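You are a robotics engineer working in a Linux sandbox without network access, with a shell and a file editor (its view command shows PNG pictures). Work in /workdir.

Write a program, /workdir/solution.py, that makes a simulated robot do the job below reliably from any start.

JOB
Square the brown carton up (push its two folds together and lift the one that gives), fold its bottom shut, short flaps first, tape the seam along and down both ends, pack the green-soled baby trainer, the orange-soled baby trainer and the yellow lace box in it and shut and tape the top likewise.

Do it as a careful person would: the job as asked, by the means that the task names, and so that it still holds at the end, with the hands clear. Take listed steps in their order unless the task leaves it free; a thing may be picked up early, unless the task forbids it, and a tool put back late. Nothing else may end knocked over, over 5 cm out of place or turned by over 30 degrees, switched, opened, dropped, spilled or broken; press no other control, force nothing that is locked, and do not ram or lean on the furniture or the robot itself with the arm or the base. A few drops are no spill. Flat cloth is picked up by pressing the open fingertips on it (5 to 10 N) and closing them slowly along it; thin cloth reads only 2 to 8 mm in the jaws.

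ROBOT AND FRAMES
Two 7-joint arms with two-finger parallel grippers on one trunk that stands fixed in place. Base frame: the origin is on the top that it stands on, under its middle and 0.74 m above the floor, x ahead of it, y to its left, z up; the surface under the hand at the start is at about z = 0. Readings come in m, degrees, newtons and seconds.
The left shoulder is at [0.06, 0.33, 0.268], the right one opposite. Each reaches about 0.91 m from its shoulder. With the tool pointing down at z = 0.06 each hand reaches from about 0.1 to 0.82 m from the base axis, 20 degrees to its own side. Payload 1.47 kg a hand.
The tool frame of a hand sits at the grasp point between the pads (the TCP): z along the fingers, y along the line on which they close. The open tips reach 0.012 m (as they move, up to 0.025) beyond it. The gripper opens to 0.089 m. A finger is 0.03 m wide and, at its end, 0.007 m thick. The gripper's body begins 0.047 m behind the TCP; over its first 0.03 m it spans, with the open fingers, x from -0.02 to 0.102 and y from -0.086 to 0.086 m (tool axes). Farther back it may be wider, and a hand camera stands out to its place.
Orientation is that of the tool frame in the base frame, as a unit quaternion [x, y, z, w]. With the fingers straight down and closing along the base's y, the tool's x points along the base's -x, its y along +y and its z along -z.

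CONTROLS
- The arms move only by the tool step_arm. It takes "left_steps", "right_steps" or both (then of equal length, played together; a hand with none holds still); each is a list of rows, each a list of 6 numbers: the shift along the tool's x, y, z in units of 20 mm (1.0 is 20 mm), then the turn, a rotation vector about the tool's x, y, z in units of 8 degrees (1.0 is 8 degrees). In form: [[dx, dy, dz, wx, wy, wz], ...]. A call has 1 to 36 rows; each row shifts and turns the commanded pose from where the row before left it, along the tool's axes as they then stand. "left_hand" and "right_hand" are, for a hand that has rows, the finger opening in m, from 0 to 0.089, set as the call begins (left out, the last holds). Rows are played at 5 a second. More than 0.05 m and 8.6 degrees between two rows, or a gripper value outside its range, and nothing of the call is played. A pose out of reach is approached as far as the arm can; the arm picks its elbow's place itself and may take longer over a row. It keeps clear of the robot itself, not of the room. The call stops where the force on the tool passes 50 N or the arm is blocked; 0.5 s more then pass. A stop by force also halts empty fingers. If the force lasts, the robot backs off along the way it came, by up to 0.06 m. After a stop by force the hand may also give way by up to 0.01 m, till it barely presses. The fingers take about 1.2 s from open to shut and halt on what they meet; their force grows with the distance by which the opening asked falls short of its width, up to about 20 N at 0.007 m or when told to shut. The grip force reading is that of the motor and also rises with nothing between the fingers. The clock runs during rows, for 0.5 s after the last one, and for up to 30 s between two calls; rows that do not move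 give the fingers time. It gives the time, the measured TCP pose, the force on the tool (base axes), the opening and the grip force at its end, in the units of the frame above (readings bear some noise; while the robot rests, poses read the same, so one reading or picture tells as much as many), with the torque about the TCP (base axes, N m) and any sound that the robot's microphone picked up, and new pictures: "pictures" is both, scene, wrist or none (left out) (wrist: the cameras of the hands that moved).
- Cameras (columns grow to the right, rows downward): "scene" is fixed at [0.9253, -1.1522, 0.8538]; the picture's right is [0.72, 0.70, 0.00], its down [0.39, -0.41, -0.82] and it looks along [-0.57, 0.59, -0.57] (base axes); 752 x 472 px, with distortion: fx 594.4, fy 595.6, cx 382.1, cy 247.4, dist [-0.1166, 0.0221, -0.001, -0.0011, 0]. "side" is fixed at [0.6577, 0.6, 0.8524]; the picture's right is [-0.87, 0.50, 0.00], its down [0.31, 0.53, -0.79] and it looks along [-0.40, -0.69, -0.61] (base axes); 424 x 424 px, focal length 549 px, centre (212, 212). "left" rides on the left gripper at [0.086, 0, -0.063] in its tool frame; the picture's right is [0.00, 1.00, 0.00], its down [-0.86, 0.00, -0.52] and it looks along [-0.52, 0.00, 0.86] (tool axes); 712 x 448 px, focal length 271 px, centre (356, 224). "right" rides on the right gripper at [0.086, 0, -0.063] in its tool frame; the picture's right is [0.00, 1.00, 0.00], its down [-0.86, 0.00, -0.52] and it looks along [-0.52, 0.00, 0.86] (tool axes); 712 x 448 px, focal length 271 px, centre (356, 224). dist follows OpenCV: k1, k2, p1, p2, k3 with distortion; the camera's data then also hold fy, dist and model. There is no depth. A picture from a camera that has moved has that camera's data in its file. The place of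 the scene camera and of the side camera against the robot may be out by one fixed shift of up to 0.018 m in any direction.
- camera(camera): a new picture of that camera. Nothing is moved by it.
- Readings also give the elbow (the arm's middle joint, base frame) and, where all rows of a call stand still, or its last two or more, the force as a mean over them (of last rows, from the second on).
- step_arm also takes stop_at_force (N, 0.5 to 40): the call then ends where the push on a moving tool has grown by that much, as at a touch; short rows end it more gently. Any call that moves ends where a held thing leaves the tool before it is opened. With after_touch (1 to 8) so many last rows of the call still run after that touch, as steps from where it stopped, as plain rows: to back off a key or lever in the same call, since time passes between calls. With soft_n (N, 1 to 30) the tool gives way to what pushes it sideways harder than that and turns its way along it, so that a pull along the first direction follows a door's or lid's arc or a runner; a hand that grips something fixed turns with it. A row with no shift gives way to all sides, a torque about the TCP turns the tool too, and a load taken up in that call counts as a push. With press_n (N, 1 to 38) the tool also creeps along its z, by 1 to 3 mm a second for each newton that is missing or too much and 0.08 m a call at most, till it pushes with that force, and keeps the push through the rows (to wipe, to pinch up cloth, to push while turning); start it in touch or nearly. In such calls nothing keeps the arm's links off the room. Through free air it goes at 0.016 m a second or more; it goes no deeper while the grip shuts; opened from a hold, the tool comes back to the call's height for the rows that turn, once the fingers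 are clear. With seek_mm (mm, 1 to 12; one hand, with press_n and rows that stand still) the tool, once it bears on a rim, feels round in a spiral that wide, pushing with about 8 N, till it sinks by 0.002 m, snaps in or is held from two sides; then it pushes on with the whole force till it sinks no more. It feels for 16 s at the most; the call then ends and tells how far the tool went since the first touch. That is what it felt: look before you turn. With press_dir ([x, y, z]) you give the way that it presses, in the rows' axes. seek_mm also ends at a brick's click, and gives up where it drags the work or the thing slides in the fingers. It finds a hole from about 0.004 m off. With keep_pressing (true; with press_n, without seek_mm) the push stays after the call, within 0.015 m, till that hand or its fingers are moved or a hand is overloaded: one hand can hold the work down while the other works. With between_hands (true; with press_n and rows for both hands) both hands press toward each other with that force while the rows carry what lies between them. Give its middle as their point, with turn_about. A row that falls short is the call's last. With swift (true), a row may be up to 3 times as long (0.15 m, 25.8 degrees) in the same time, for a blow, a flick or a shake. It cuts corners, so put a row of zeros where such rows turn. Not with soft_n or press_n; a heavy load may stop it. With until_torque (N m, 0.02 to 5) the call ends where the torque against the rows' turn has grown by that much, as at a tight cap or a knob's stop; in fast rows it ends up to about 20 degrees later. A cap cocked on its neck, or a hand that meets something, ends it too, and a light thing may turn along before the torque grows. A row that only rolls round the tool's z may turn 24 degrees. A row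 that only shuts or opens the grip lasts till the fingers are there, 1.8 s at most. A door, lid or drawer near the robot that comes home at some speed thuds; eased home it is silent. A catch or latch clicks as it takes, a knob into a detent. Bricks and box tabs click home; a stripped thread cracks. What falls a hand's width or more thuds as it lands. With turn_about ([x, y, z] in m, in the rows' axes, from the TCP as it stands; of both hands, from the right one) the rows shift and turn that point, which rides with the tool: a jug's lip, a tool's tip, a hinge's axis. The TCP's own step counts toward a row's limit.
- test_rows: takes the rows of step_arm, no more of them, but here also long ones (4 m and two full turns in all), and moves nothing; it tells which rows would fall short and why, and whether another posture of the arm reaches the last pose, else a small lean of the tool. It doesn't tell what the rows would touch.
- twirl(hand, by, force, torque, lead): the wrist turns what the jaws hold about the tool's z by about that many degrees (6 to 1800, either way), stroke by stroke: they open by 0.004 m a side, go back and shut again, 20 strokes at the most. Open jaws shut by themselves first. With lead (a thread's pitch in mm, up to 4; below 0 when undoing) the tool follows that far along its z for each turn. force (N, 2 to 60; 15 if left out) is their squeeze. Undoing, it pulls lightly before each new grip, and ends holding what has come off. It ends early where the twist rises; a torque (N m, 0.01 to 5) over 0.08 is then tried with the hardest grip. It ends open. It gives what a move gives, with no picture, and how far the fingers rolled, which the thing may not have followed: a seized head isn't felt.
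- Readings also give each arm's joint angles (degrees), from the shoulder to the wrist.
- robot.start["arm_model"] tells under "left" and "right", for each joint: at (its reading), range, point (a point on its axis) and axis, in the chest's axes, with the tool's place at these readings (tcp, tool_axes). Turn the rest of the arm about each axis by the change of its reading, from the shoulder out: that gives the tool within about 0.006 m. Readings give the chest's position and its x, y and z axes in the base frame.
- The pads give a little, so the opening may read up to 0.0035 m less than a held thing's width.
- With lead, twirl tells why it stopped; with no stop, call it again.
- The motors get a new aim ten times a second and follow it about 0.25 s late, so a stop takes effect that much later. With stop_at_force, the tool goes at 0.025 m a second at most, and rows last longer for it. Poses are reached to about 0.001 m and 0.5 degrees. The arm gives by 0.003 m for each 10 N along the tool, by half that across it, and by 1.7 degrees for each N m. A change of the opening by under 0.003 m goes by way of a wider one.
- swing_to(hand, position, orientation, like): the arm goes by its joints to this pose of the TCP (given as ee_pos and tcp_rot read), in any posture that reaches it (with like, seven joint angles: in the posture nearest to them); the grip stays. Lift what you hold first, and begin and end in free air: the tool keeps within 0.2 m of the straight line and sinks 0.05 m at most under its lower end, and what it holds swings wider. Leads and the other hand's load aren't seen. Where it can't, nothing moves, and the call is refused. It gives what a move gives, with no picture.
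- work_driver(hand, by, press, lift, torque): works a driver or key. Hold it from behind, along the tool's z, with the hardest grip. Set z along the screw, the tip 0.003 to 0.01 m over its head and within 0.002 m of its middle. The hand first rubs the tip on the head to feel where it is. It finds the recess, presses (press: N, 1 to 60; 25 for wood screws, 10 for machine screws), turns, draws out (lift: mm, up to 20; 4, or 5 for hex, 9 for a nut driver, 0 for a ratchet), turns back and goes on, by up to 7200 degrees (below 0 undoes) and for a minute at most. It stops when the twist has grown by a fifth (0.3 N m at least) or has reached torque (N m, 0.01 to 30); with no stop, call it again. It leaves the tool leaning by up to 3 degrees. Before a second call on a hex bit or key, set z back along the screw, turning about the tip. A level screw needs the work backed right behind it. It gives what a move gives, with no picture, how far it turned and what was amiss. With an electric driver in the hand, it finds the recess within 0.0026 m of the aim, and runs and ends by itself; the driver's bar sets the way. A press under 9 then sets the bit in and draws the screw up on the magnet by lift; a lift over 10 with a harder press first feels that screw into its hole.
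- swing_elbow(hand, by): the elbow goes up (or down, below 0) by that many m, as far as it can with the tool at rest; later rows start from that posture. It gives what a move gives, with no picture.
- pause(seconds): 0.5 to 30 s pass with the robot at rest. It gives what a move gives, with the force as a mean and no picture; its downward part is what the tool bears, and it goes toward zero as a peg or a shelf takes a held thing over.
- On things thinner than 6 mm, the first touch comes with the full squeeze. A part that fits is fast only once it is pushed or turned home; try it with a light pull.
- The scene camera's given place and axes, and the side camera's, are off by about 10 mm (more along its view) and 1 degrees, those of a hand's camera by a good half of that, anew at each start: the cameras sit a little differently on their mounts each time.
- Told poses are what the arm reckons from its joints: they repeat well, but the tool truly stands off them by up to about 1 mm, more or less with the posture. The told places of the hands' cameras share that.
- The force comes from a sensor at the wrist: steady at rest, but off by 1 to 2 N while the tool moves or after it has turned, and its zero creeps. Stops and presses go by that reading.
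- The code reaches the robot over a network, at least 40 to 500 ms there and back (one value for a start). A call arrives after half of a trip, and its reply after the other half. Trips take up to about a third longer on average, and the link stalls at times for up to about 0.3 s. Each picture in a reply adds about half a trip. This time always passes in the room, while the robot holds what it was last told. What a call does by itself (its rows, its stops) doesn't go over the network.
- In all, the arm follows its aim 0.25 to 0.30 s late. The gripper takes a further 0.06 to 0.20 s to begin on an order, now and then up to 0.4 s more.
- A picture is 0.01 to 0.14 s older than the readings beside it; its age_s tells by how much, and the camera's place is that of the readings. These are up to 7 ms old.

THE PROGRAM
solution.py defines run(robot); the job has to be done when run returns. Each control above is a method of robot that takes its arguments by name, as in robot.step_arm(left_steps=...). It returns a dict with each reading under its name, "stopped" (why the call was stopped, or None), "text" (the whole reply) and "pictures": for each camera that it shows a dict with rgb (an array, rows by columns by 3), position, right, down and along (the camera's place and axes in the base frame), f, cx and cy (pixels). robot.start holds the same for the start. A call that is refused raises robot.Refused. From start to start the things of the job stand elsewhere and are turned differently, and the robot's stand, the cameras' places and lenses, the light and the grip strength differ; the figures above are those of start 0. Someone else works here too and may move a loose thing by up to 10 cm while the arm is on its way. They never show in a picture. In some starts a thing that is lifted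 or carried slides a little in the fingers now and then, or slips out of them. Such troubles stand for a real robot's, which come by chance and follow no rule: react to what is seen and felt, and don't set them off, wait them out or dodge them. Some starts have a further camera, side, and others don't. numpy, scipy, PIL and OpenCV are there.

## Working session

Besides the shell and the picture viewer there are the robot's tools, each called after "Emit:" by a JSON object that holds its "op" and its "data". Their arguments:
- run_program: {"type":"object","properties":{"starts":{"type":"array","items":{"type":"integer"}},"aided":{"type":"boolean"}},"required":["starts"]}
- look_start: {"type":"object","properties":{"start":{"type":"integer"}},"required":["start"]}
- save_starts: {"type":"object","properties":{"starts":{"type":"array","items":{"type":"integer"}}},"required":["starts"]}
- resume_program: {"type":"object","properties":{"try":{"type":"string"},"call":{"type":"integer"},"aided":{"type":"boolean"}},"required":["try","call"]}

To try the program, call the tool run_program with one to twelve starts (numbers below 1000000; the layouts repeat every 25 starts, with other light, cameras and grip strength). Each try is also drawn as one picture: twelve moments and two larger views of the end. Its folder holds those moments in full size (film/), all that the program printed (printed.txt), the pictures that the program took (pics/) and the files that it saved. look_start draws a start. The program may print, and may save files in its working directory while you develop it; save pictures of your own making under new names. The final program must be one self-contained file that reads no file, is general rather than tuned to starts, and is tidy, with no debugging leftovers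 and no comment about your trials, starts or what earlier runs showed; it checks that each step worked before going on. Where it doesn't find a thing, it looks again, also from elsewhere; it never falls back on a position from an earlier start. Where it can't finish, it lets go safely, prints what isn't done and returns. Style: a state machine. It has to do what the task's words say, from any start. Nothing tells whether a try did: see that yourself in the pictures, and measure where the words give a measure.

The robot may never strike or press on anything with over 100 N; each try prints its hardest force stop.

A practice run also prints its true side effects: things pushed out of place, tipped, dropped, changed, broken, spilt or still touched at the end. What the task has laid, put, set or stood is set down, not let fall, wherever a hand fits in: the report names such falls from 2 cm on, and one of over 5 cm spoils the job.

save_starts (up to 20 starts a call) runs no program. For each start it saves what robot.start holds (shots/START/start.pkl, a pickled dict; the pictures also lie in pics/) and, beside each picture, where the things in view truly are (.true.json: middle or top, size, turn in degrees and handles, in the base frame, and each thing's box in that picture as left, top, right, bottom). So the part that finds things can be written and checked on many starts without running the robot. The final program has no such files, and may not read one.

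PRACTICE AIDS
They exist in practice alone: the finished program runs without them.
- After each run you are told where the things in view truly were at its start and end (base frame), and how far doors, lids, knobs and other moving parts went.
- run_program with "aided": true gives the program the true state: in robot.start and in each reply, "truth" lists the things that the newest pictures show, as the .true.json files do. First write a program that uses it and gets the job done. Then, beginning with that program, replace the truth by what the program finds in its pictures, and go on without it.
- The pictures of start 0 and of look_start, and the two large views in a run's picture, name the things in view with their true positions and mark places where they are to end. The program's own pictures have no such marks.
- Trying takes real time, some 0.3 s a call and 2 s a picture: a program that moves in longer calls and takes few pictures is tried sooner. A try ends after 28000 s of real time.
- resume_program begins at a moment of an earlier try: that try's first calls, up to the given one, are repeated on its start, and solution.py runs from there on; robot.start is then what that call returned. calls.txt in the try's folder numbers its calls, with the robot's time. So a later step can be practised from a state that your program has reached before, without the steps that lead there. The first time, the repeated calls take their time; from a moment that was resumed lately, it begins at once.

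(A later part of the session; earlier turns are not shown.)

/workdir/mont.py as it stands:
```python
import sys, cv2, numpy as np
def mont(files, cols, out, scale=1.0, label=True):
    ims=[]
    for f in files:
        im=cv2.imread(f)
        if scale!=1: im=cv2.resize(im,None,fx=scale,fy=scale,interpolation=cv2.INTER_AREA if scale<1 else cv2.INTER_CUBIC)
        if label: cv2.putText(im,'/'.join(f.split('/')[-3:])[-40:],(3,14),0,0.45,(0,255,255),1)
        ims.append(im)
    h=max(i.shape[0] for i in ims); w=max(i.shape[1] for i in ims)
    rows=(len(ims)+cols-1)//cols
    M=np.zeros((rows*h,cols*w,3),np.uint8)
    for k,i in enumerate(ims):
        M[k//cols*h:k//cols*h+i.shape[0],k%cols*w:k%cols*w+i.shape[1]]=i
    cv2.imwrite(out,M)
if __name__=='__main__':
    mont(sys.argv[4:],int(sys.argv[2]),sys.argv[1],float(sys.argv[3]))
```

View /workdir/tmp/m.png

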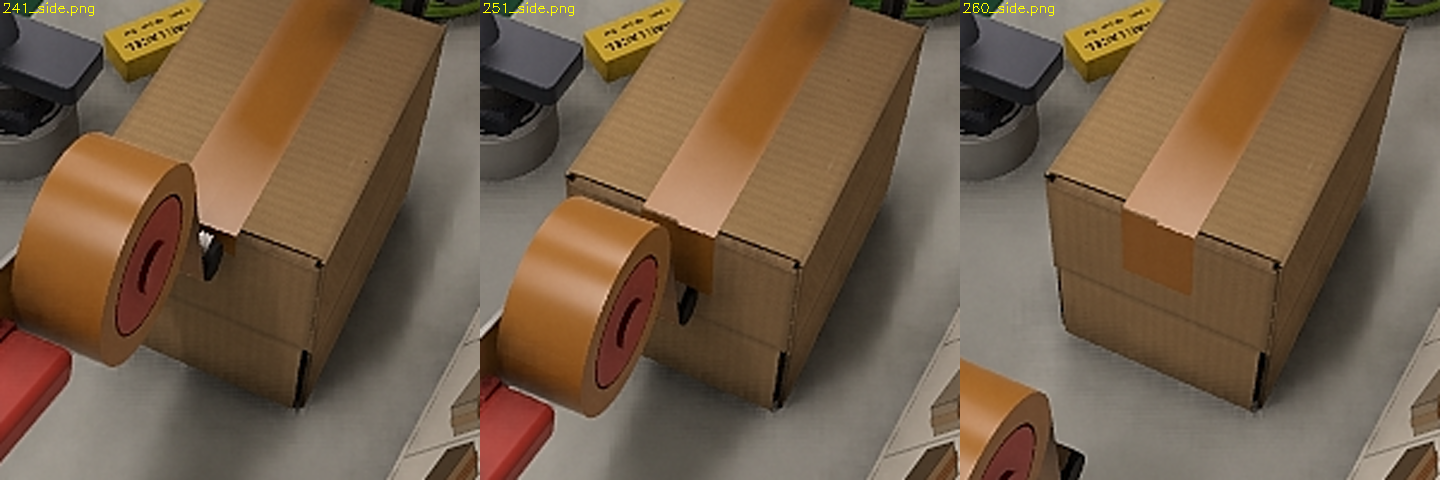

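```bash
cd /workdir
cat lay.py; python3 lay.py; tail -1 runs/033_start9/calls.txt
```

```text
from vt import *
def things(s):
    o={}
    for f in glob.glob(f'shots/{s}/pics/*.true.json'):
        for t in json.load(open(f))['things']: o[t['name']]=t
    if 'brown carton' not in o:
        t=[v for k,v in o.items() if 'flap' in k and 'back' in k]
        if t:
            t=t[0]; a=A(t['axis'])*(-1 if 'top' in t['name'] else 1); yaw=np.degrees(np.arctan2(a[1],a[0]))
            o['brown carton']=dict(centre=list(np.round(A(t['pivot'])-rot('z',yaw)@[.15,.046*(1 if 'top' in t['name'] else -1),0],3)),yaw=round(yaw))
        else: o['brown carton']=dict(centre=[.126,-.095,0],yaw=-90.01)
    return o
def rect(c,yaw,sx,sy,off=0):
    T=pose([c[0],c[1],0],rot('z',yaw)); return A([pt(T,off+a*sx/2,b*sy/2,0)[:2] for a,b in((1,1),(1,-1),(-1,-1),(-1,1))])
if __name__=='__main__':
    im=np.full((850,1400,3),255,np.uint8); px=lambda P:np.int32(np.c_[(0.55-A(P)[:,1])*1000,(0.7-A(P)[:,0])*1000])
    for v in np.arange(-0.8,0.71,0.1):
        cv2.polylines(im,[px([[v,-1],[v,1]]),px([[-1,v],[1,v]])],False,(225,225,225)); cv2.putText(im,f'{v:.1f}',tuple(px([[v,0.55]])[0]),0,0.4,0); cv2.putText(im,f'{v:.1f}',tuple(px([[0.68,v]])[0]),0,0.4,0)
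    for s in range(25):
        if s in(0,17): continue
        o=things(s)
        for n,col in(('leaflet',(0,0,255)),('notebook',(0,120,0)),('green-soled baby trainer',(0,220,0)),('orange-soled baby trainer',(0,150,255)),('yellow lace box',(0,220,220)),('red tape gun',(200,0,200))):
            if n in o: t=o[n]; cv2.polylines(im,[px(rect(t['centre'],t['yaw'],*t['size'][:2]))],True,col)
        t=o['brown carton']; cv2.polylines(im,[px(rect(t['centre'],t['yaw'],.37,.243,.075))],True,(200,120,60))
        l=o.get('leaflet'); print(s,A(t['centre'][:2]),t['yaw'],l and (l['centre'][:2],l['yaw']),[n for n in o if 'carton' not in n and 'trainer' not in n and n not in('leaflet','notebook','yellow lace box','red tape gun')])
    for c,r in(((.06,.33),75),((.06,-.33),75),((0,0),45)): cv2.circle(im,tuple(px([c])[0]),r,0,2)
    cv2.imwrite('tmp/a.png',im)
1 [ 0.126 -0.095] -90.0 ([0.485, -0.17], -90.0) []
2 [ 0.188 -0.124] -101.0 ([0.464, -0.18], -79.0) []
3 [ 0.126 -0.095] -90 ([0.485, -0.17], -90.0) []
4 [ 0.154 -0.104] -99.0 ([0.477, -0.259], -85.0) []
5 [ 0.2   -0.123] -103.0 ([0.496, -0.154], -97.0) []
6 [ 0.144 -0.077] -72 ([0.419, -0.164], -81.0) []
7 [ 0.226 -0.113] -100.0 ([0.49, -0.222], -91.0) ['pen pot']
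8 [ 0.126 -0.145] -90.0 ([0.485, -0.22], -90.0) []
9 [ 0.239 -0.058] -88.0 ([0.474, -0.144], -93.0) []
10 [ 0.126 -0.095] -90.0 ([0.485, -0.17], -90.0) []
11 [ 0.217 -0.229] -87.0 ([0.44, -0.206], -88.0) ['pen pot']
12 [ 0.167 -0.11 ] -85.0 ([0.434, -0.106], -95.0) []
13 [ 0.181 -0.176] -77.0 ([0.482, -0.192], -90.0) []
14 [ 0.126 -0.095] -90.0 ([0.485, -0.17], -90.0) []
15 [ 0.155 -0.128] -122.0 ([0.508, -0.22], -88.0) []
16 [ 0.126 -0.095] -90.0 ([0.485, -0.17], -90.0) []
18 [ 0.18  -0.201] -95.0 ([0.46, -0.304], -96.0) ['pen pot']
19 [ 0.126 -0.095] -90.0 ([0.485, -0.17], -90.0) []
20 [ 0.126 -0.095] -90.0 ([0.485, -0.17], -90.0) []
21 [ 0.126 -0.095] -90.0 ([0.485, -0.17], -90.0) []
22 [ 0.15  -0.134] -94.0 ([0.499, -0.09], -87.0) []
23 [ 0.126 -0.095] -90.0 ([0.485, -0.17], -90.0) []
24 [ 0.126 -0.145] -90.0 ([0.485, -0.22], -90.0) []
205 490.9 s camera
```

View /workdir/tmp/m.png

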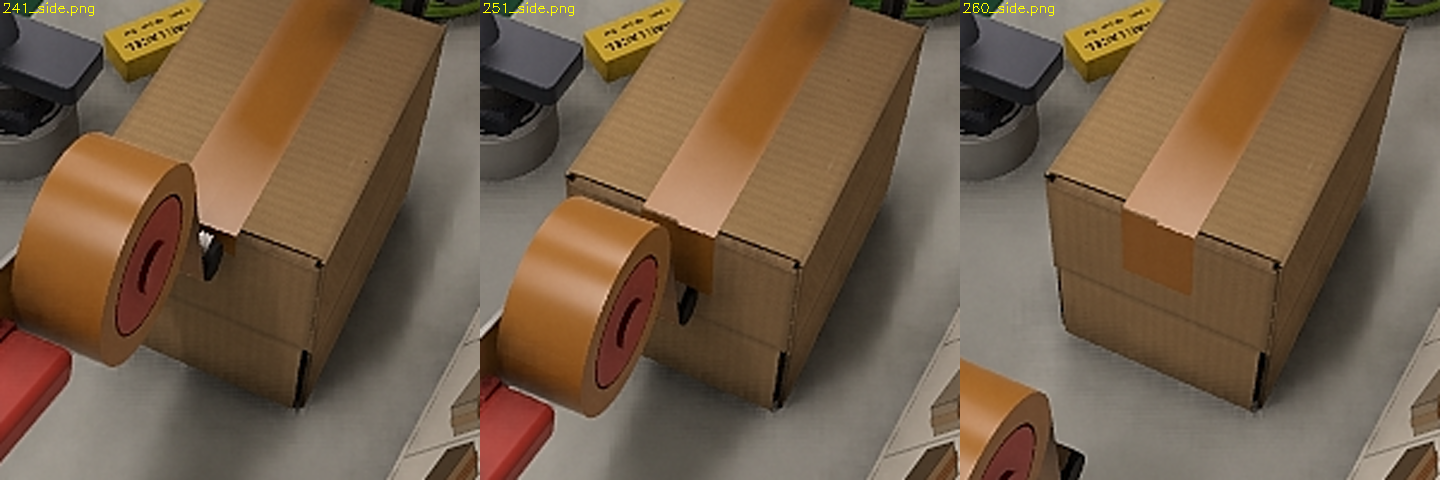

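View /workdir/tmp/a.png

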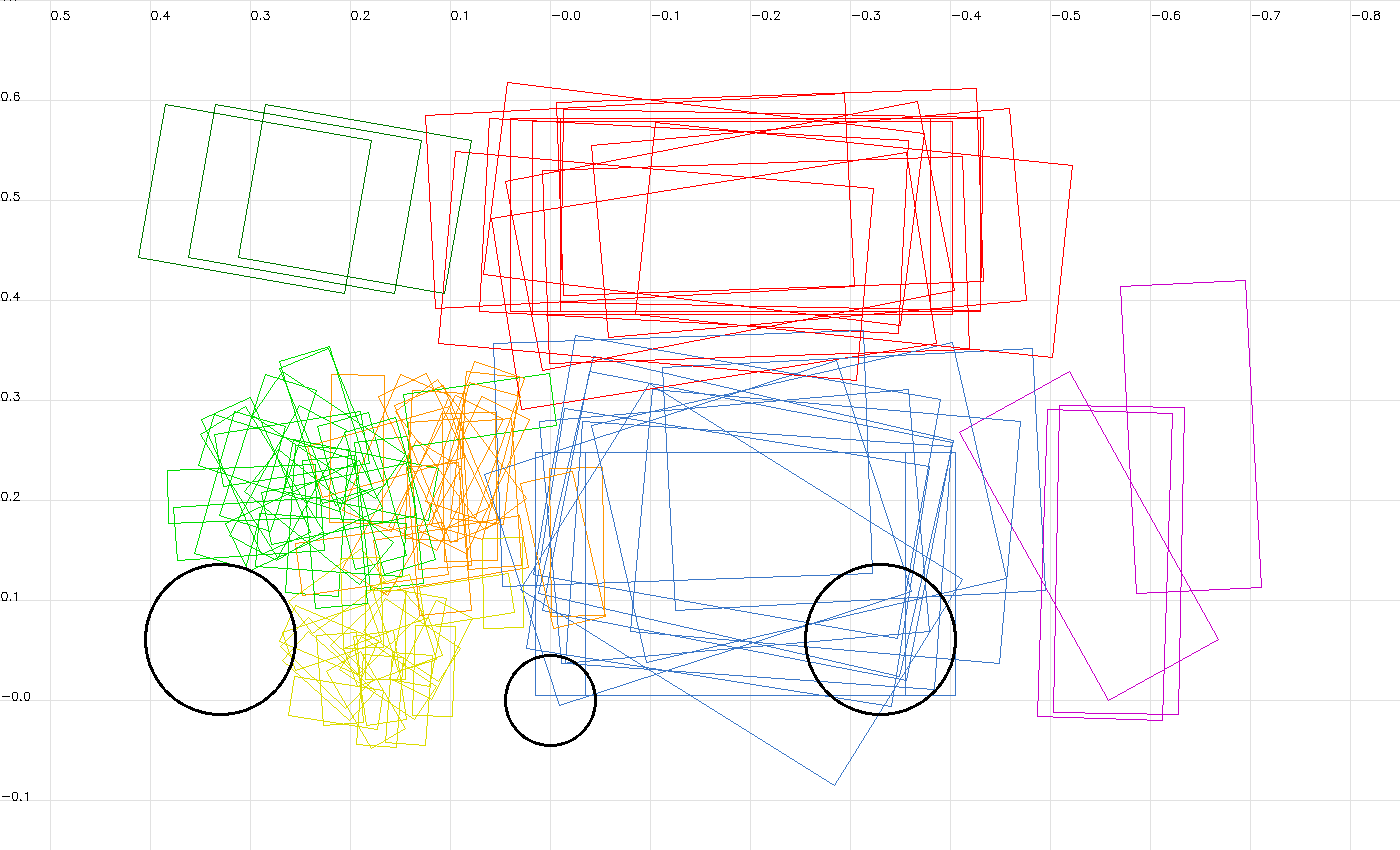

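```bash
cd /workdir && python3 mont.py tmp/m.png 4 0.52 $(for s in 0 1 2 3 6 8 11 12 15 17 18 24; do echo shots/$s/pics/000_scene.png; done)
```

```text
(no output)
```

View /workdir/tmp/m.png

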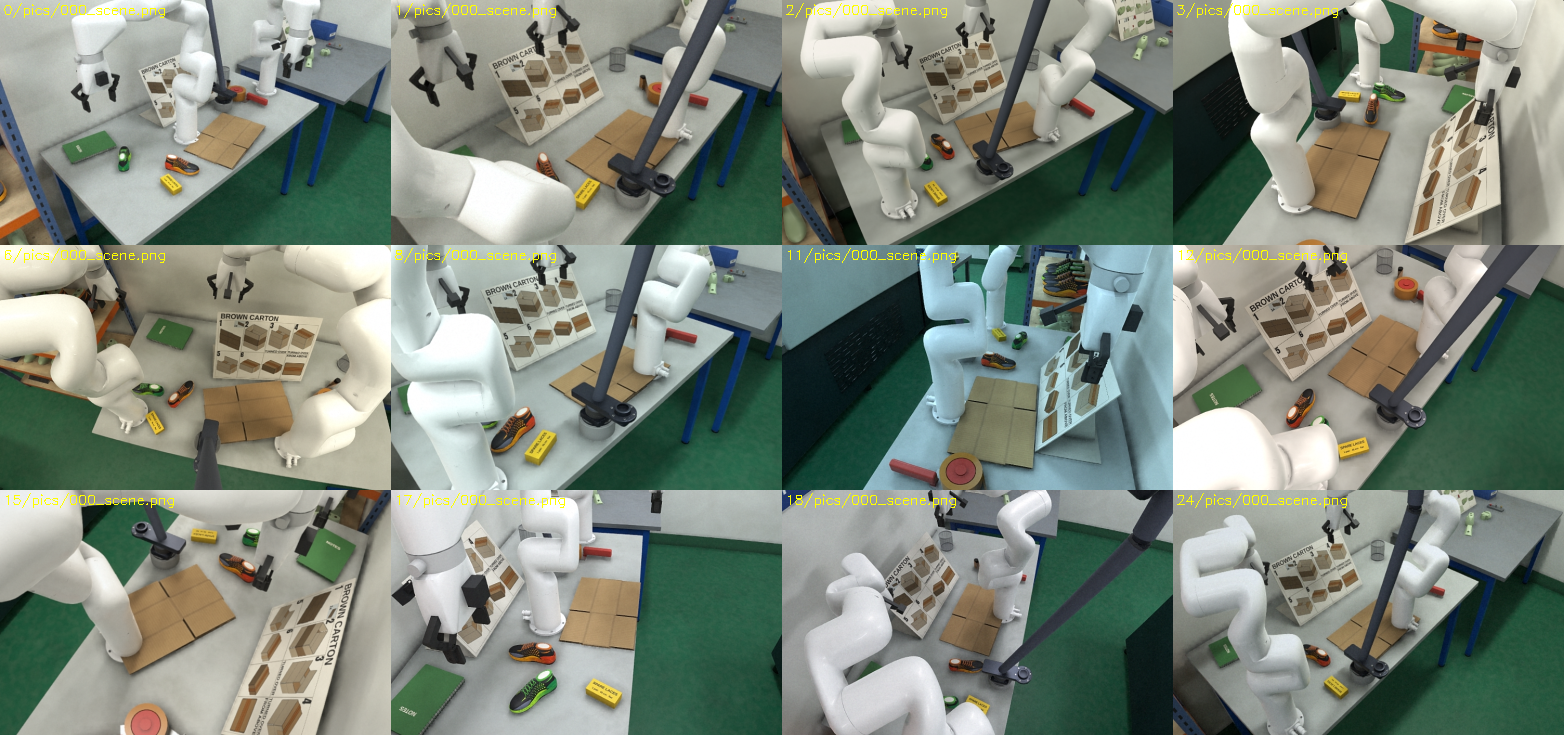

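```bash
cd /workdir && cat dev/e10.py; cut -c1-200 runs/018_start9/log.txt; echo; cut -c1-170 runs/011_start9/log.txt | tail -34; cat dev/e2.py
```

```text
def run(robot):
    g = Rig(robot); quiet(g); g.cam('side'); g.cam('left')
    g.shift('right', [0, -0.005, 0.06], step=0.005, hold=5); brief(g, 'free')
    g.note(robot.pause(seconds=20)); brief(g, 'later')
    g.shift('right', [0, -0.1, 0.05]); g.shift('left', [0, 0.03, 0.01])
    c = A(true(g, 'brown carton left wall')['centre']) + [0, -0.112, 0]; print(c)
    P = lambda s, half, roll=-45, z=0: squeeze_pose(c + [0, 0, z], s, half, roll)
    g.go('left', [pose([0.02, 0, 0.1]) @ g.cmd['left'], P(1, 0.17, z=0.04), P(1, 0.14)], 0.06); print(g.q('left'))
    g.grip('right', 0.06); swing(g, 'right', P(-1, 0.17, z=0.2)); g.go('right', [P(-1, 0.17, z=0.02), P(-1, 0.14)]); print(g.q('right')); brief(g, 'placed'); g.cam('side')
    g.move(left=P(1, 0.105), right=P(-1, 0.105), step=0.003, stop_at_force=5); brief(g, 'touch')
    half = (g.at('left')[1, 3] - P(1, 0)[1, 3] - g.at('right')[1, 3] + P(-1, 0)[1, 3]) / 2; print(half); half -= 0.003
    g.move(left=P(1, half), right=P(-1, half), hold=3); brief(g, 'squeeze'); g.cam('side')
    lift = lambda a: 0.079 * np.cos(np.radians(a)) + 0.122 * np.sin(np.radians(a)) - 0.079 + 0.006
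    for a0 in (0, 30, 60):
        g.move(left=[P(1, half, a - 45, lift(a)) for a in range(a0, a0 + 31, 5)], right=[P(-1, half, a - 45, lift(a)) for a in range(a0, a0 + 31, 5)]); brief(g, a0 + 30); print(g.q('left'), g.q('right'))
    g.cam('side')
    g.move(left=P(1, half, 45, 0.043), right=P(-1, half, 45, 0.043), step=0.002, hold=2); brief(g, 'down')
    g.move(left=P(1, 0.14, 45, 0.043), right=P(-1, 0.14, 45, 0.043), step=0.004, hold=2); brief(g, 'free'); g.cam('side')
[3] free | l 245.1,64.2,22.1 F -1.1,1.0,0.2 | r 246.5,-129.3,203.3 F -0.7,0.5,-1.1 | bbf=-1 ftf=1 lw=93 rbf=1 [0.248, -0.11, 0.002] y-91.0 t0 
[3] later | l 245.1,64.1,22.1 F -1.1,1.3,0.6 | r 246.5,-129.3,203.3 F -0.9,0.7,-0.7 | bbf=-1 ftf=1 lw=93 rbf=1 [0.248, -0.11, 0.002] y-91.0 t0 
[ 0.251 -0.106  0.079]
[6]  t=243.9 | l p=[0.2507 0.0835 0.0601] F=[-1.1, 1.4, 0.3] M=[-0.12, -0.27, 0.29] w=0.0595 g=0.0 STOP:stopped in row 3 (left hand): the arm was blocked (forearm on something outside); the commanded 
[ 115.6  -43.4  -82.9  159.8  127.8   -4.6 -103.1]
   like [-78.8464 -27.8529  18.7449 157.8993  47.8139 121.2395 161.2058]
   got  [-76.8 -27.6  16.9 158.2  47.8 120.4 161.6]
[-61.8  17.9  13.3 161.4  50.9  77.1 137.3]
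[9] placed | l 250.7,83.7,60.1 F -1.0,1.2,0.6 | r 257.0,-270.3,72.0 F 1.1,-0.4,-0.7 | bbf=-1 ftf=1 lw=93 rbf=1 [0.248, -0.11, 0.002] y-91.0 t0 
[11]  t=256.5 | l p=[0.2549 0.0458 0.068 ] F=[0.5, -0.8, 0.2] M=[0.15, 0.04, -0.1] w=0.0595 g=0.0 | r p=[ 0.2578 -0.248   0.0716] F=[-0.1, -0.6, 0.0] M=[0.02, 0.0, 0.0] w=0.0605 g=0.0  left hand out o
[11] touch | l 254.9,45.8,68.0 F 0.5,-0.8,0.2 | r 257.8,-248.0,71.6 F -0.1,-0.6,0.0 | bbf=-1 ftf=1 lw=93 rbf=1 [0.248, -0.11, 0.002] y-91.0 t0 
0.12273327197139175
[12]  t=257.5 | l p=[0.2546 0.0453 0.0674] F=[0.6, -0.9, -0.1] M=[0.12, 0.04, -0.11] w=0.0595 g=0.0 | r p=[ 0.2579 -0.248   0.0716] F=[-0.1, -0.5, -0.1] M=[0.02, 0.0, -0.01] w=0.0605 g=0.0  left hand 
[12] squeeze | l 254.6,45.3,67.4 F 0.6,-0.9,-0.1 | r 257.9,-248.0,71.6 F -0.1,-0.5,-0.1 | bbf=-1 ftf=1 lw=93 rbf=1 [0.248, -0.11, 0.002] y-91.0 t0 
[14]  t=260.9 | l p=[0.2548 0.0459 0.0681] F=[0.9, -0.5, -0.2] M=[0.09, 0.04, -0.18] w=0.0595 g=0.0 | r p=[ 0.2576 -0.2477  0.0734] F=[-0.4, -0.7, 0.1] M=[0.0, -0.01, -0.03] w=0.0605 g=0.2  left hand 
[14] 30 | l 254.8,45.9,68.1 F 0.9,-0.5,-0.2 | r 257.6,-247.7,73.4 F -0.4,-0.7,0.1 | bbf=-1 ftf=1 lw=93 rbf=1 [0.248, -0.11, 0.002] y-91.0 t0 
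[  16.1   -4.7   24.4  175.3  145.9   59.4 -175.3] [ 43.3  68.9 -70.  159.3  79.  140.1 114. ]
[15]  t=261.9 | l p=[0.2549 0.0456 0.0682] F=[0.8, -0.9, -0.4] M=[0.07, 0.04, -0.13] w=0.0595 g=0.1 | r p=[ 0.2569 -0.248   0.0844] F=[0.2, -0.6, -0.2] M=[0.04, 0.0, 0.03] w=0.0605 g=0.0  left hand ou
[15] 60 | l 254.9,45.6,68.2 F 0.8,-0.9,-0.4 | r 256.9,-248.0,84.4 F 0.2,-0.6,-0.2 | bbf=-1 ftf=1 lw=93 rbf=1 [0.248, -0.11, 0.002] y-91.0 t0 
[  16.2   -4.6   24.3  175.2  146.    59.4 -175.3] [ 45.9  68.6 -74.  160.   77.  140.7 121.3]
[16]  t=262.9 | l p=[0.2548 0.0457 0.0682] F=[0.7, -0.9, -0.3] M=[0.09, 0.04, -0.13] w=0.0595 g=0.0 | r p=[ 0.2554 -0.2486  0.0906] F=[-0.5, -0.7, -0.2] M=[0.05, -0.02, -0.07] w=0.0605 g=0.0  left han
[16] 90 | l 254.8,45.7,68.2 F 0.7,-0.9,-0.3 | r 255.4,-248.6,90.6 F -0.5,-0.7,-0.2 | bbf=-1 ftf=1 lw=93 rbf=1 [0.248, -0.11, 0.002] y-91.0 t0 
[  16.2   -4.6   24.3  175.3  146.    59.3 -175.3] [ 48.2  69.7 -76.8 160.1  75.5 141.9 128.2]
[18]  t=268.1 | l p=[0.2462 0.0396 0.1056] F=[0.4, -0.7, -0.3] M=[0.05, 0.05, -0.1] w=0.0595 g=0.0 | r p=[ 0.2477 -0.2498  0.1095] F=[-1.1, 0.2, -0.3] M=[0.02, -0.04, -0.17] w=0.0605 g=0.1  right hand
[18] down | l 246.2,39.6,105.6 F 0.4,-0.7,-0.3 | r 247.7,-249.8,109.5 F -1.1,0.2,-0.3 | bbf=-1 ftf=1 lw=93 rbf=1 [0.248, -0.11, 0.002] y-91.0 t0 
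[19]  t=269.3 | l p=[0.2457 0.0426 0.1074] F=[0.2, -0.5, -0.2] M=[0.06, 0.03, -0.06] w=0.0595 g=0.0 | r p=[ 0.2477 -0.2498  0.1096] F=[-1.0, -0.3, -0.4] M=[0.05, -0.04, -0.16] w=0.0605 g=0.1  right ha
[19] free | l 245.7,42.6,107.4 F 0.2,-0.5,-0.2 | r 247.7,-249.8,109.6 F -1.0,-0.3,-0.4 | bbf=-1 ftf=1 lw=93 rbf=1 [0.248, -0.11, 0.002] y-91.0 t0 

[2]  t=28.9 | l p=[0.243  0.1154 0.2246] F=[-0.2, 1.1, -0.3] M=[-0.21, -0.14, 0.08] w=0.0299 g=0.1  
[ -5.4 -54.9  42.9 148.3  34.4  80.  105.8]
[3]  t=31.4 | l p=[0.2427 0.115  0.0343] F=[-0.7, 1.3, 0.4] M=[-0.25, -0.22, 0.11] w=0.0299 g=0.0  
[4]  t=33.0 | l p=[0.2433 0.1149 0.0253] F=[-0.1, 1.3, 1.2] M=[-0.26, -0.21, 0.08] w=0.0299 g=0.1  
[5] grip t=34.8 | r p=[ 0.329  -0.3     0.3601] F=[-0.8, 0.1, -0.3] M=[-0.02, -0.11, 0.01] w=0.0296 g=0.0  
   like [-22.1203 -60.6368   8.7187 143.782    7.6306  96.5118  73.0623]
[6] swing t=40.6 | r p=[ 0.2431 -0.3449  0.3253] F=[-0.6, 0.0, -0.3] M=[-0.02, -0.08, 0.01] w=0.0296 g=0.0  
   got  [-22.5 -60.8   8.8 143.9   7.9  96.4  72.7]
[7]  t=44.6 | r p=[ 0.2427 -0.3445  0.025 ] F=[-2.1, 0.3, 1.7] M=[-0.01, -0.18, 0.03] w=0.0296 g=0.1  
[8]  t=46.6 | r p=[ 0.2427 -0.289   0.0254] F=[-1.1, -0.5, 0.0] M=[0.01, -0.14, 0.01] w=0.0296 g=0.1  
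[11] 2.0 | l 243.2,115.0,25.3 F -0.4,1.4,1.0 | r 243.0,-285.3,25.2 F -1.4,0.0,-0.5 | lw=2 [0.245, -0.01, 0.002] y-90.0 t0 
[12] 2.0 | l 243.0,116.1,25.3 F -0.4,3.7,2.5 | r 243.8,-283.2,25.3 F -1.0,-3.3,-0.3 | lw=2 [0.245, -0.009, 0.002] y-90.0 t0 
[13] 2.0 | l 243.1,117.3,25.3 F -0.3,6.3,3.7 | r 243.3,-281.9,25.2 F -1.3,-7.4,-0.2 | lw=2 [0.245, -0.007, 0.002] y-90.0 t0 
[14] 2.0 | l 243.1,118.6,25.3 F -0.6,9.1,5.4 | r 244.3,-280.3,25.3 F -1.4,-10.3,0.2 | lw=2 [0.245, -0.006, 0.002] y-90.0 t0 
[15] 2.0 | l 243.1,120.1,25.3 F -0.3,12.6,7.0 | r 245.2,-278.7,25.5 F -1.2,-14.6,1.0 | lw=2 [0.245, -0.004, 0.002] y-90.0 t0 
[16] 2.0 | l 243.2,121.9,25.4 F 0.1,16.2,9.0 | r 244.9,-276.9,25.6 F -1.1,-19.3,1.4 | lw=2 [0.245, -0.003, 0.002] y-90.0 t0 
[17] 2.0 | l 242.9,123.4,25.5 F 0.3,18.9,10.8 | r 245.2,-275.0,25.5 F -1.3,-23.2,1.7 | lw=2 [0.245, -0.001, 0.002] y-90.0 t0 
[18] 2.0 | l 243.2,124.3,25.4 F 0.1,21.6,12.0 | r 245.7,-273.9,25.7 F -1.6,-27.2,2.6 | lw=2 [0.246, 0.0, 0.002] y-90.0 t0 
[19] 2.0 | l 243.1,126.0,25.4 F 0.2,25.6,13.6 | r 245.6,-272.0,25.6 F -1.2,-31.9,3.0 | lw=2 [0.246, 0.002, 0.002] y-90.0 t0 
[20] 2.0 | l 243.0,127.5,25.6 F 0.2,28.5,15.1 | r 246.1,-270.4,25.8 F -2.2,-36.4,3.7 | lw=2 [0.246, 0.003, 0.002] y-90.0 t0 
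[21] 2.0 | l 242.8,129.1,25.5 F 0.5,31.9,16.8 | r 246.2,-268.7,25.8 F -3.5,-42.6,8.6 | lw=2 [0.246, 0.005, 0.002] y-90.0 t0 
[22] (2.5, 2.0) | l 242.8,129.3,25.5 F 0.5,31.9,16.9 | r 246.3,-268.5,25.9 F -1.5,-39.1,0.8 | lw=2 [0.246, 0.005, 0.002] y-90.0 t0 
[23] (3, 2.3) | l 242.8,129.4,25.5 F 0.5,32.2,16.7 | r 246.4,-268.6,26.7 F -1.3,-39.0,0.0 | lw=2 [0.246, 0.005, 0.002] y-90.0 t0 
[24] (3.5, 2.7) | l 242.8,129.4,25.5 F 0.3,32.3,16.9 | r 246.1,-268.2,27.3 F -1.4,-39.0,0.5 | lw=3 [0.246, 0.005, 0.002] y-90.0 t0 
[25] (4, 3.3) | l 242.8,129.5,25.5 F 0.6,32.5,16.9 | r 246.4,-268.0,29.0 F -1.8,-39.6,0.6 | lw=3 [0.246, 0.006, 0.002] y-90.0 t0 
[26] (5, 4.3) | l 242.8,129.6,25.5 F 0.6,32.5,16.9 | r 246.6,-268.0,31.8 F -1.3,-39.4,1.4 | lw=4 [0.246, 0.006, 0.002] y-90.0 t0 
[27] (6, 5.6) | l 242.8,129.6,25.5 F 0.5,32.8,16.9 | r 246.5,-267.7,35.1 F -1.6,-39.9,1.8 | lw=6 [0.246, 0.006, 0.002] y-90.0 t0 
[28] (8, 7.5) | l 242.9,129.7,25.6 F 0.5,33.2,17.1 | r 246.5,-266.7,40.4 F -1.7,-42.2,3.5 | lw=8 [0.246, 0.006, 0.002] y-90.0 t0 
[29] (10, 10.0) | l 243.1,129.8,25.6 F -0.9,35.6,21.4 | r 246.3,-265.8,46.6 F -2.1,-40.6,4.6 | lw=10 [0.246, 0.006, 0.002] y-90.0 t0 
[30] (13, 13.2) | l 243.1,129.9,25.5 F -0.8,36.7,21.2 | r 246.3,-264.4,54.8 F -1.9,-42.2,6.1 | lw=13 [0.246, 0.006, 0.002] y-90.0 t0 
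[31] (16, 16.6) | l 243.1,129.9,25.5 F -0.8,36.6,21.4 | r 246.1,-262.3,63.2 F -1.8,-43.0,8.4 | lw=17 [0.246, 0.006, 0.002] y-90.0 t0 
[32] (20, 21.3) | l 243.2,129.9,25.5 F -0.7,37.0,21.2 | r 246.2,-258.6,75.0 F -2.6,-44.2,12.4 | lw=21 [0.246, 0.006, 0.002] y-90.0 t0 
[33] (25, 27.1) | l 243.2,130.1,25.4 F -0.4,37.3,21.7 | r 246.2,-253.1,88.7 F -2.7,-44.6,17.9 | lw=27 [0.246, 0.006, 0.002] y-90.0 t0 
[34] (30, 29.2) | l 243.4,131.4,25.7 F 0.6,4.0,1.5 | r 246.7,-249.7,97.0 F -0.3,-3.3,-0.3 | lw=29 [0.247, 0.006, 0.003] y-90.0 t1 STOP
def run(robot):
    g = Rig(robot)
    g.move(left=pose([0.25, 0.12, 0.30], down(180)), right=pose([0.3, -0.2, 0.36], down(180)), lw=0.0)
    g.go('left', pose([0.25, 0.2, 0.14], down(180)))
    T = look_pose([0.25, -0.1, 0.30], [0.25, 0.2, 0.22], [0, 0, -1]); print(T)
    g.go('right', [pose([0.3, -0.15, 0.3], down(-90)), T]); print(g.q('right'))
    g.cam('right')
    g.go('left', pose([0.25, 0.2, 0.14], down(90)), turn=20)
    g.cam('right')
    g.grip('left', 0.089)
    g.cam('right')
    g.grip('left', 0.04)
    g.cam('right')
    print(g.q('left'), g.q('right'))
```

```bash
cd /workdir && for r in 012 013; do echo $r; cut -c1-170 runs/${r}_start9/log.txt | tail -16; done; python3 mont.py tmp/m.png 3 0.7 $(ls runs/013_start9/pics/*side.png | tail -3) $(ls runs/005_start9/pics/*right.png | tail -4 | head -4)
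```

```text
012
[44] released | l 244.9,63.3,23.9 F -1.3,1.4,0.1 | r 245.8,-311.6,119.3 F -0.4,0.5,-0.3 | lw=7 [0.246, -0.072, 0.002] y-90.0 t0 
[44] later | l 244.9,63.3,23.9 F -1.1,1.3,0.0 | r 245.9,-311.7,119.3 F -0.1,0.4,-0.6 | lw=7 [0.246, -0.072, 0.002] y-90.0 t0 
[45] 45 | l 244.9,63.3,23.8 F -1.0,1.3,0.2 | r 246.3,-302.4,119.1 F -0.8,0.1,-0.3 | lw=7 [0.246, -0.072, 0.002] y-90.0 t0 
[48] 60 | l 244.9,63.3,23.8 F -1.1,1.2,0.4 | r 245.9,-271.5,143.1 F -0.9,0.7,-0.7 | lw=7 [0.246, -0.072, 0.002] y-90.0 t0 
[51] 75 | l 244.9,63.4,23.8 F -1.2,1.2,0.5 | r 246.2,-236.1,158.5 F -0.5,0.5,-0.7 | lw=7 [0.246, -0.072, 0.002] y-90.0 t0 
[54] 90 | l 244.9,63.3,23.8 F -1.3,0.8,0.8 | r 245.9,-198.9,162.5 F -0.6,0.3,-0.5 | lw=7 [0.246, -0.072, 0.002] y-90.0 t0 
[57] 105 | l 244.9,63.4,23.9 F -1.0,1.0,0.6 | r 246.0,-164.7,152.4 F -0.3,0.7,-0.4 | lw=7 [0.246, -0.072, 0.002] y-90.0 t0 
[60] released | l 244.9,63.3,23.8 F -1.1,1.3,0.8 | r 245.5,-280.6,142.9 F -0.8,0.4,-0.8 | lw=7 [0.246, -0.072, 0.002] y-90.0 t0 
[60] later | l 244.9,63.3,23.8 F -0.9,1.0,0.5 | r 245.4,-280.4,142.8 F -0.6,0.4,-0.8 | lw=7 [0.246, -0.072, 0.002] y-90.0 t0 
[61] 60 | l 244.9,63.4,23.8 F -0.7,1.1,0.4 | r 246.3,-271.8,142.9 F -0.8,0.0,-0.9 | lw=7 [0.246, -0.072, 0.002] y-90.0 t0 
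[64] 75 | l 244.9,63.4,23.8 F -1.0,0.9,0.6 | r 246.0,-236.2,158.8 F -0.3,0.5,-0.6 | lw=7 [0.246, -0.072, 0.002] y-90.0 t0 
[67] 90 | l 244.9,63.4,23.8 F -1.1,0.9,0.9 | r 246.3,-199.1,162.4 F -0.3,0.1,-0.6 | lw=7 [0.246, -0.072, 0.002] y-90.0 t0 
[70] 105 | l 244.9,63.3,23.9 F -0.8,0.9,0.6 | r 246.2,-165.5,151.9 F -0.6,0.1,-0.5 | lw=7 [0.246, -0.072, 0.002] y-90.0 t0 
[73] 120 | l 244.9,63.3,23.9 F -1.1,1.0,0.4 | r 246.5,-132.1,130.9 F -0.3,0.2,-0.3 | lw=7 [0.246, -0.072, 0.002] y-90.0 t0 
[76] released | l 244.9,63.3,23.8 F -0.5,1.0,0.7 | r 246.3,-244.9,158.6 F -1.2,0.8,-0.6 | lw=7 [0.246, -0.072, 0.002] y-90.0 t0 
[76] later | l 244.9,63.3,23.8 F -0.7,1.1,0.7 | r 246.3,-244.7,158.7 F -1.1,0.7,-0.6 | lw=7 [0.246, -0.072, 0.002] y-90.0 t0 
013
[3] pushed | l 247.5,64.8,25.1 F 1.0,27.0,18.3 | r 246.5,-322.1,88.7 F -1.1,0.4,-0.3 | bbf=4 lw=31 rbf=-2 [0.25, -0.061, 0.002] y-90.0 t0 
[4] 60 | l 246.7,61.3,25.0 F 0.2,21.3,13.9 | r 248.5,-274.4,149.8 F -3.9,-13.3,16.5 | bbf=1 lw=57 rbf=-2 [0.251, -0.065, 0.002] y-90.0 t0 
[14] released | l 245.2,53.2,25.2 F -0.4,1.6,1.6 | r 246.2,-334.7,74.9 F -0.6,0.2,-0.6 | bbf=-2 lw=33 rbf=1 [0.251, -0.073, 0.002] y-89.0 t0 
[14] later | l 245.2,53.2,25.2 F -0.3,1.6,1.8 | r 246.3,-334.8,75.0 F -0.3,0.0,-0.7 | bbf=-2 lw=33 rbf=1 [0.251, -0.073, 0.002] y-89.0 t0 
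[ 31.5   0.7   9.6 165.1 117.1  37.1 -71.5]
[18] 90 | l 245.3,64.7,22.8 F -1.1,3.0,-0.2 | r 246.6,-196.3,163.1 F -0.5,-1.2,0.0 | bbf=-1 lw=91 rbf=1 [0.253, -0.07, 0.002] y-89.0 t0 
[32] released | l 245.3,64.3,22.8 F -0.7,1.5,0.3 | r 246.2,-322.3,98.4 F -1.2,0.4,-0.4 | bbf=-1 lw=38 rbf=1 [0.252, -0.066, 0.002] y-90.0 t0 
[32] later | l 245.3,64.3,22.8 F -0.9,1.3,0.0 | r 246.3,-322.2,98.5 F -0.7,0.5,-0.5 | bbf=-1 lw=38 rbf=1 [0.252, -0.066, 0.002] y-90.0 t0 
[34] 105 | l 245.1,65.7,22.3 F -1.0,5.2,-0.9 | r 246.2,-158.4,157.9 F -0.9,-3.7,0.0 | bbf=-1 lw=120 rbf=1 [0.251, -0.098, 0.013] y-90.0 t0 
[37] released | l 245.2,65.4,22.5 F -1.0,4.0,-0.5 | r 247.0,-162.0,157.9 F -1.3,-2.4,-0.1 | bbf=-1 lw=117 rbf=1 [0.251, -0.094, 0.01] y-90.0 t1 
[37] later | l 245.2,65.4,22.5 F -1.0,3.9,-0.8 | r 247.0,-162.0,157.8 F -1.1,-2.6,-0.1 | bbf=-1 lw=117 rbf=1 [0.25, -0.094, 0.01] y-90.0 t1 
[38] 120 | l 244.6,66.4,21.1 F -0.2,6.8,-3.4 | r 247.7,-121.0,147.8 F -1.4,-7.2,9.7 | bbf=-1 ftf=1 lw=135 rbf=1 [0.249, -0.108, 0.011] y-91.0 t5 
[41] released | l 244.7,65.2,21.6 F -0.7,3.6,-3.3 | r 247.8,-123.0,148.1 F -1.2,-0.5,7.7 | bbf=-1 ftf=1 lw=135 rbf=1 [0.249, -0.11, 0.011] y-91.0 t5 
[41] later | l 245.0,64.7,21.8 F -0.9,3.4,-4.3 | r 247.9,-123.5,148.1 F -0.8,-2.3,8.3 | bbf=-1 ftf=1 lw=135 rbf=1 [0.249, -0.11, 0.011] y-91.0 t5 
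```

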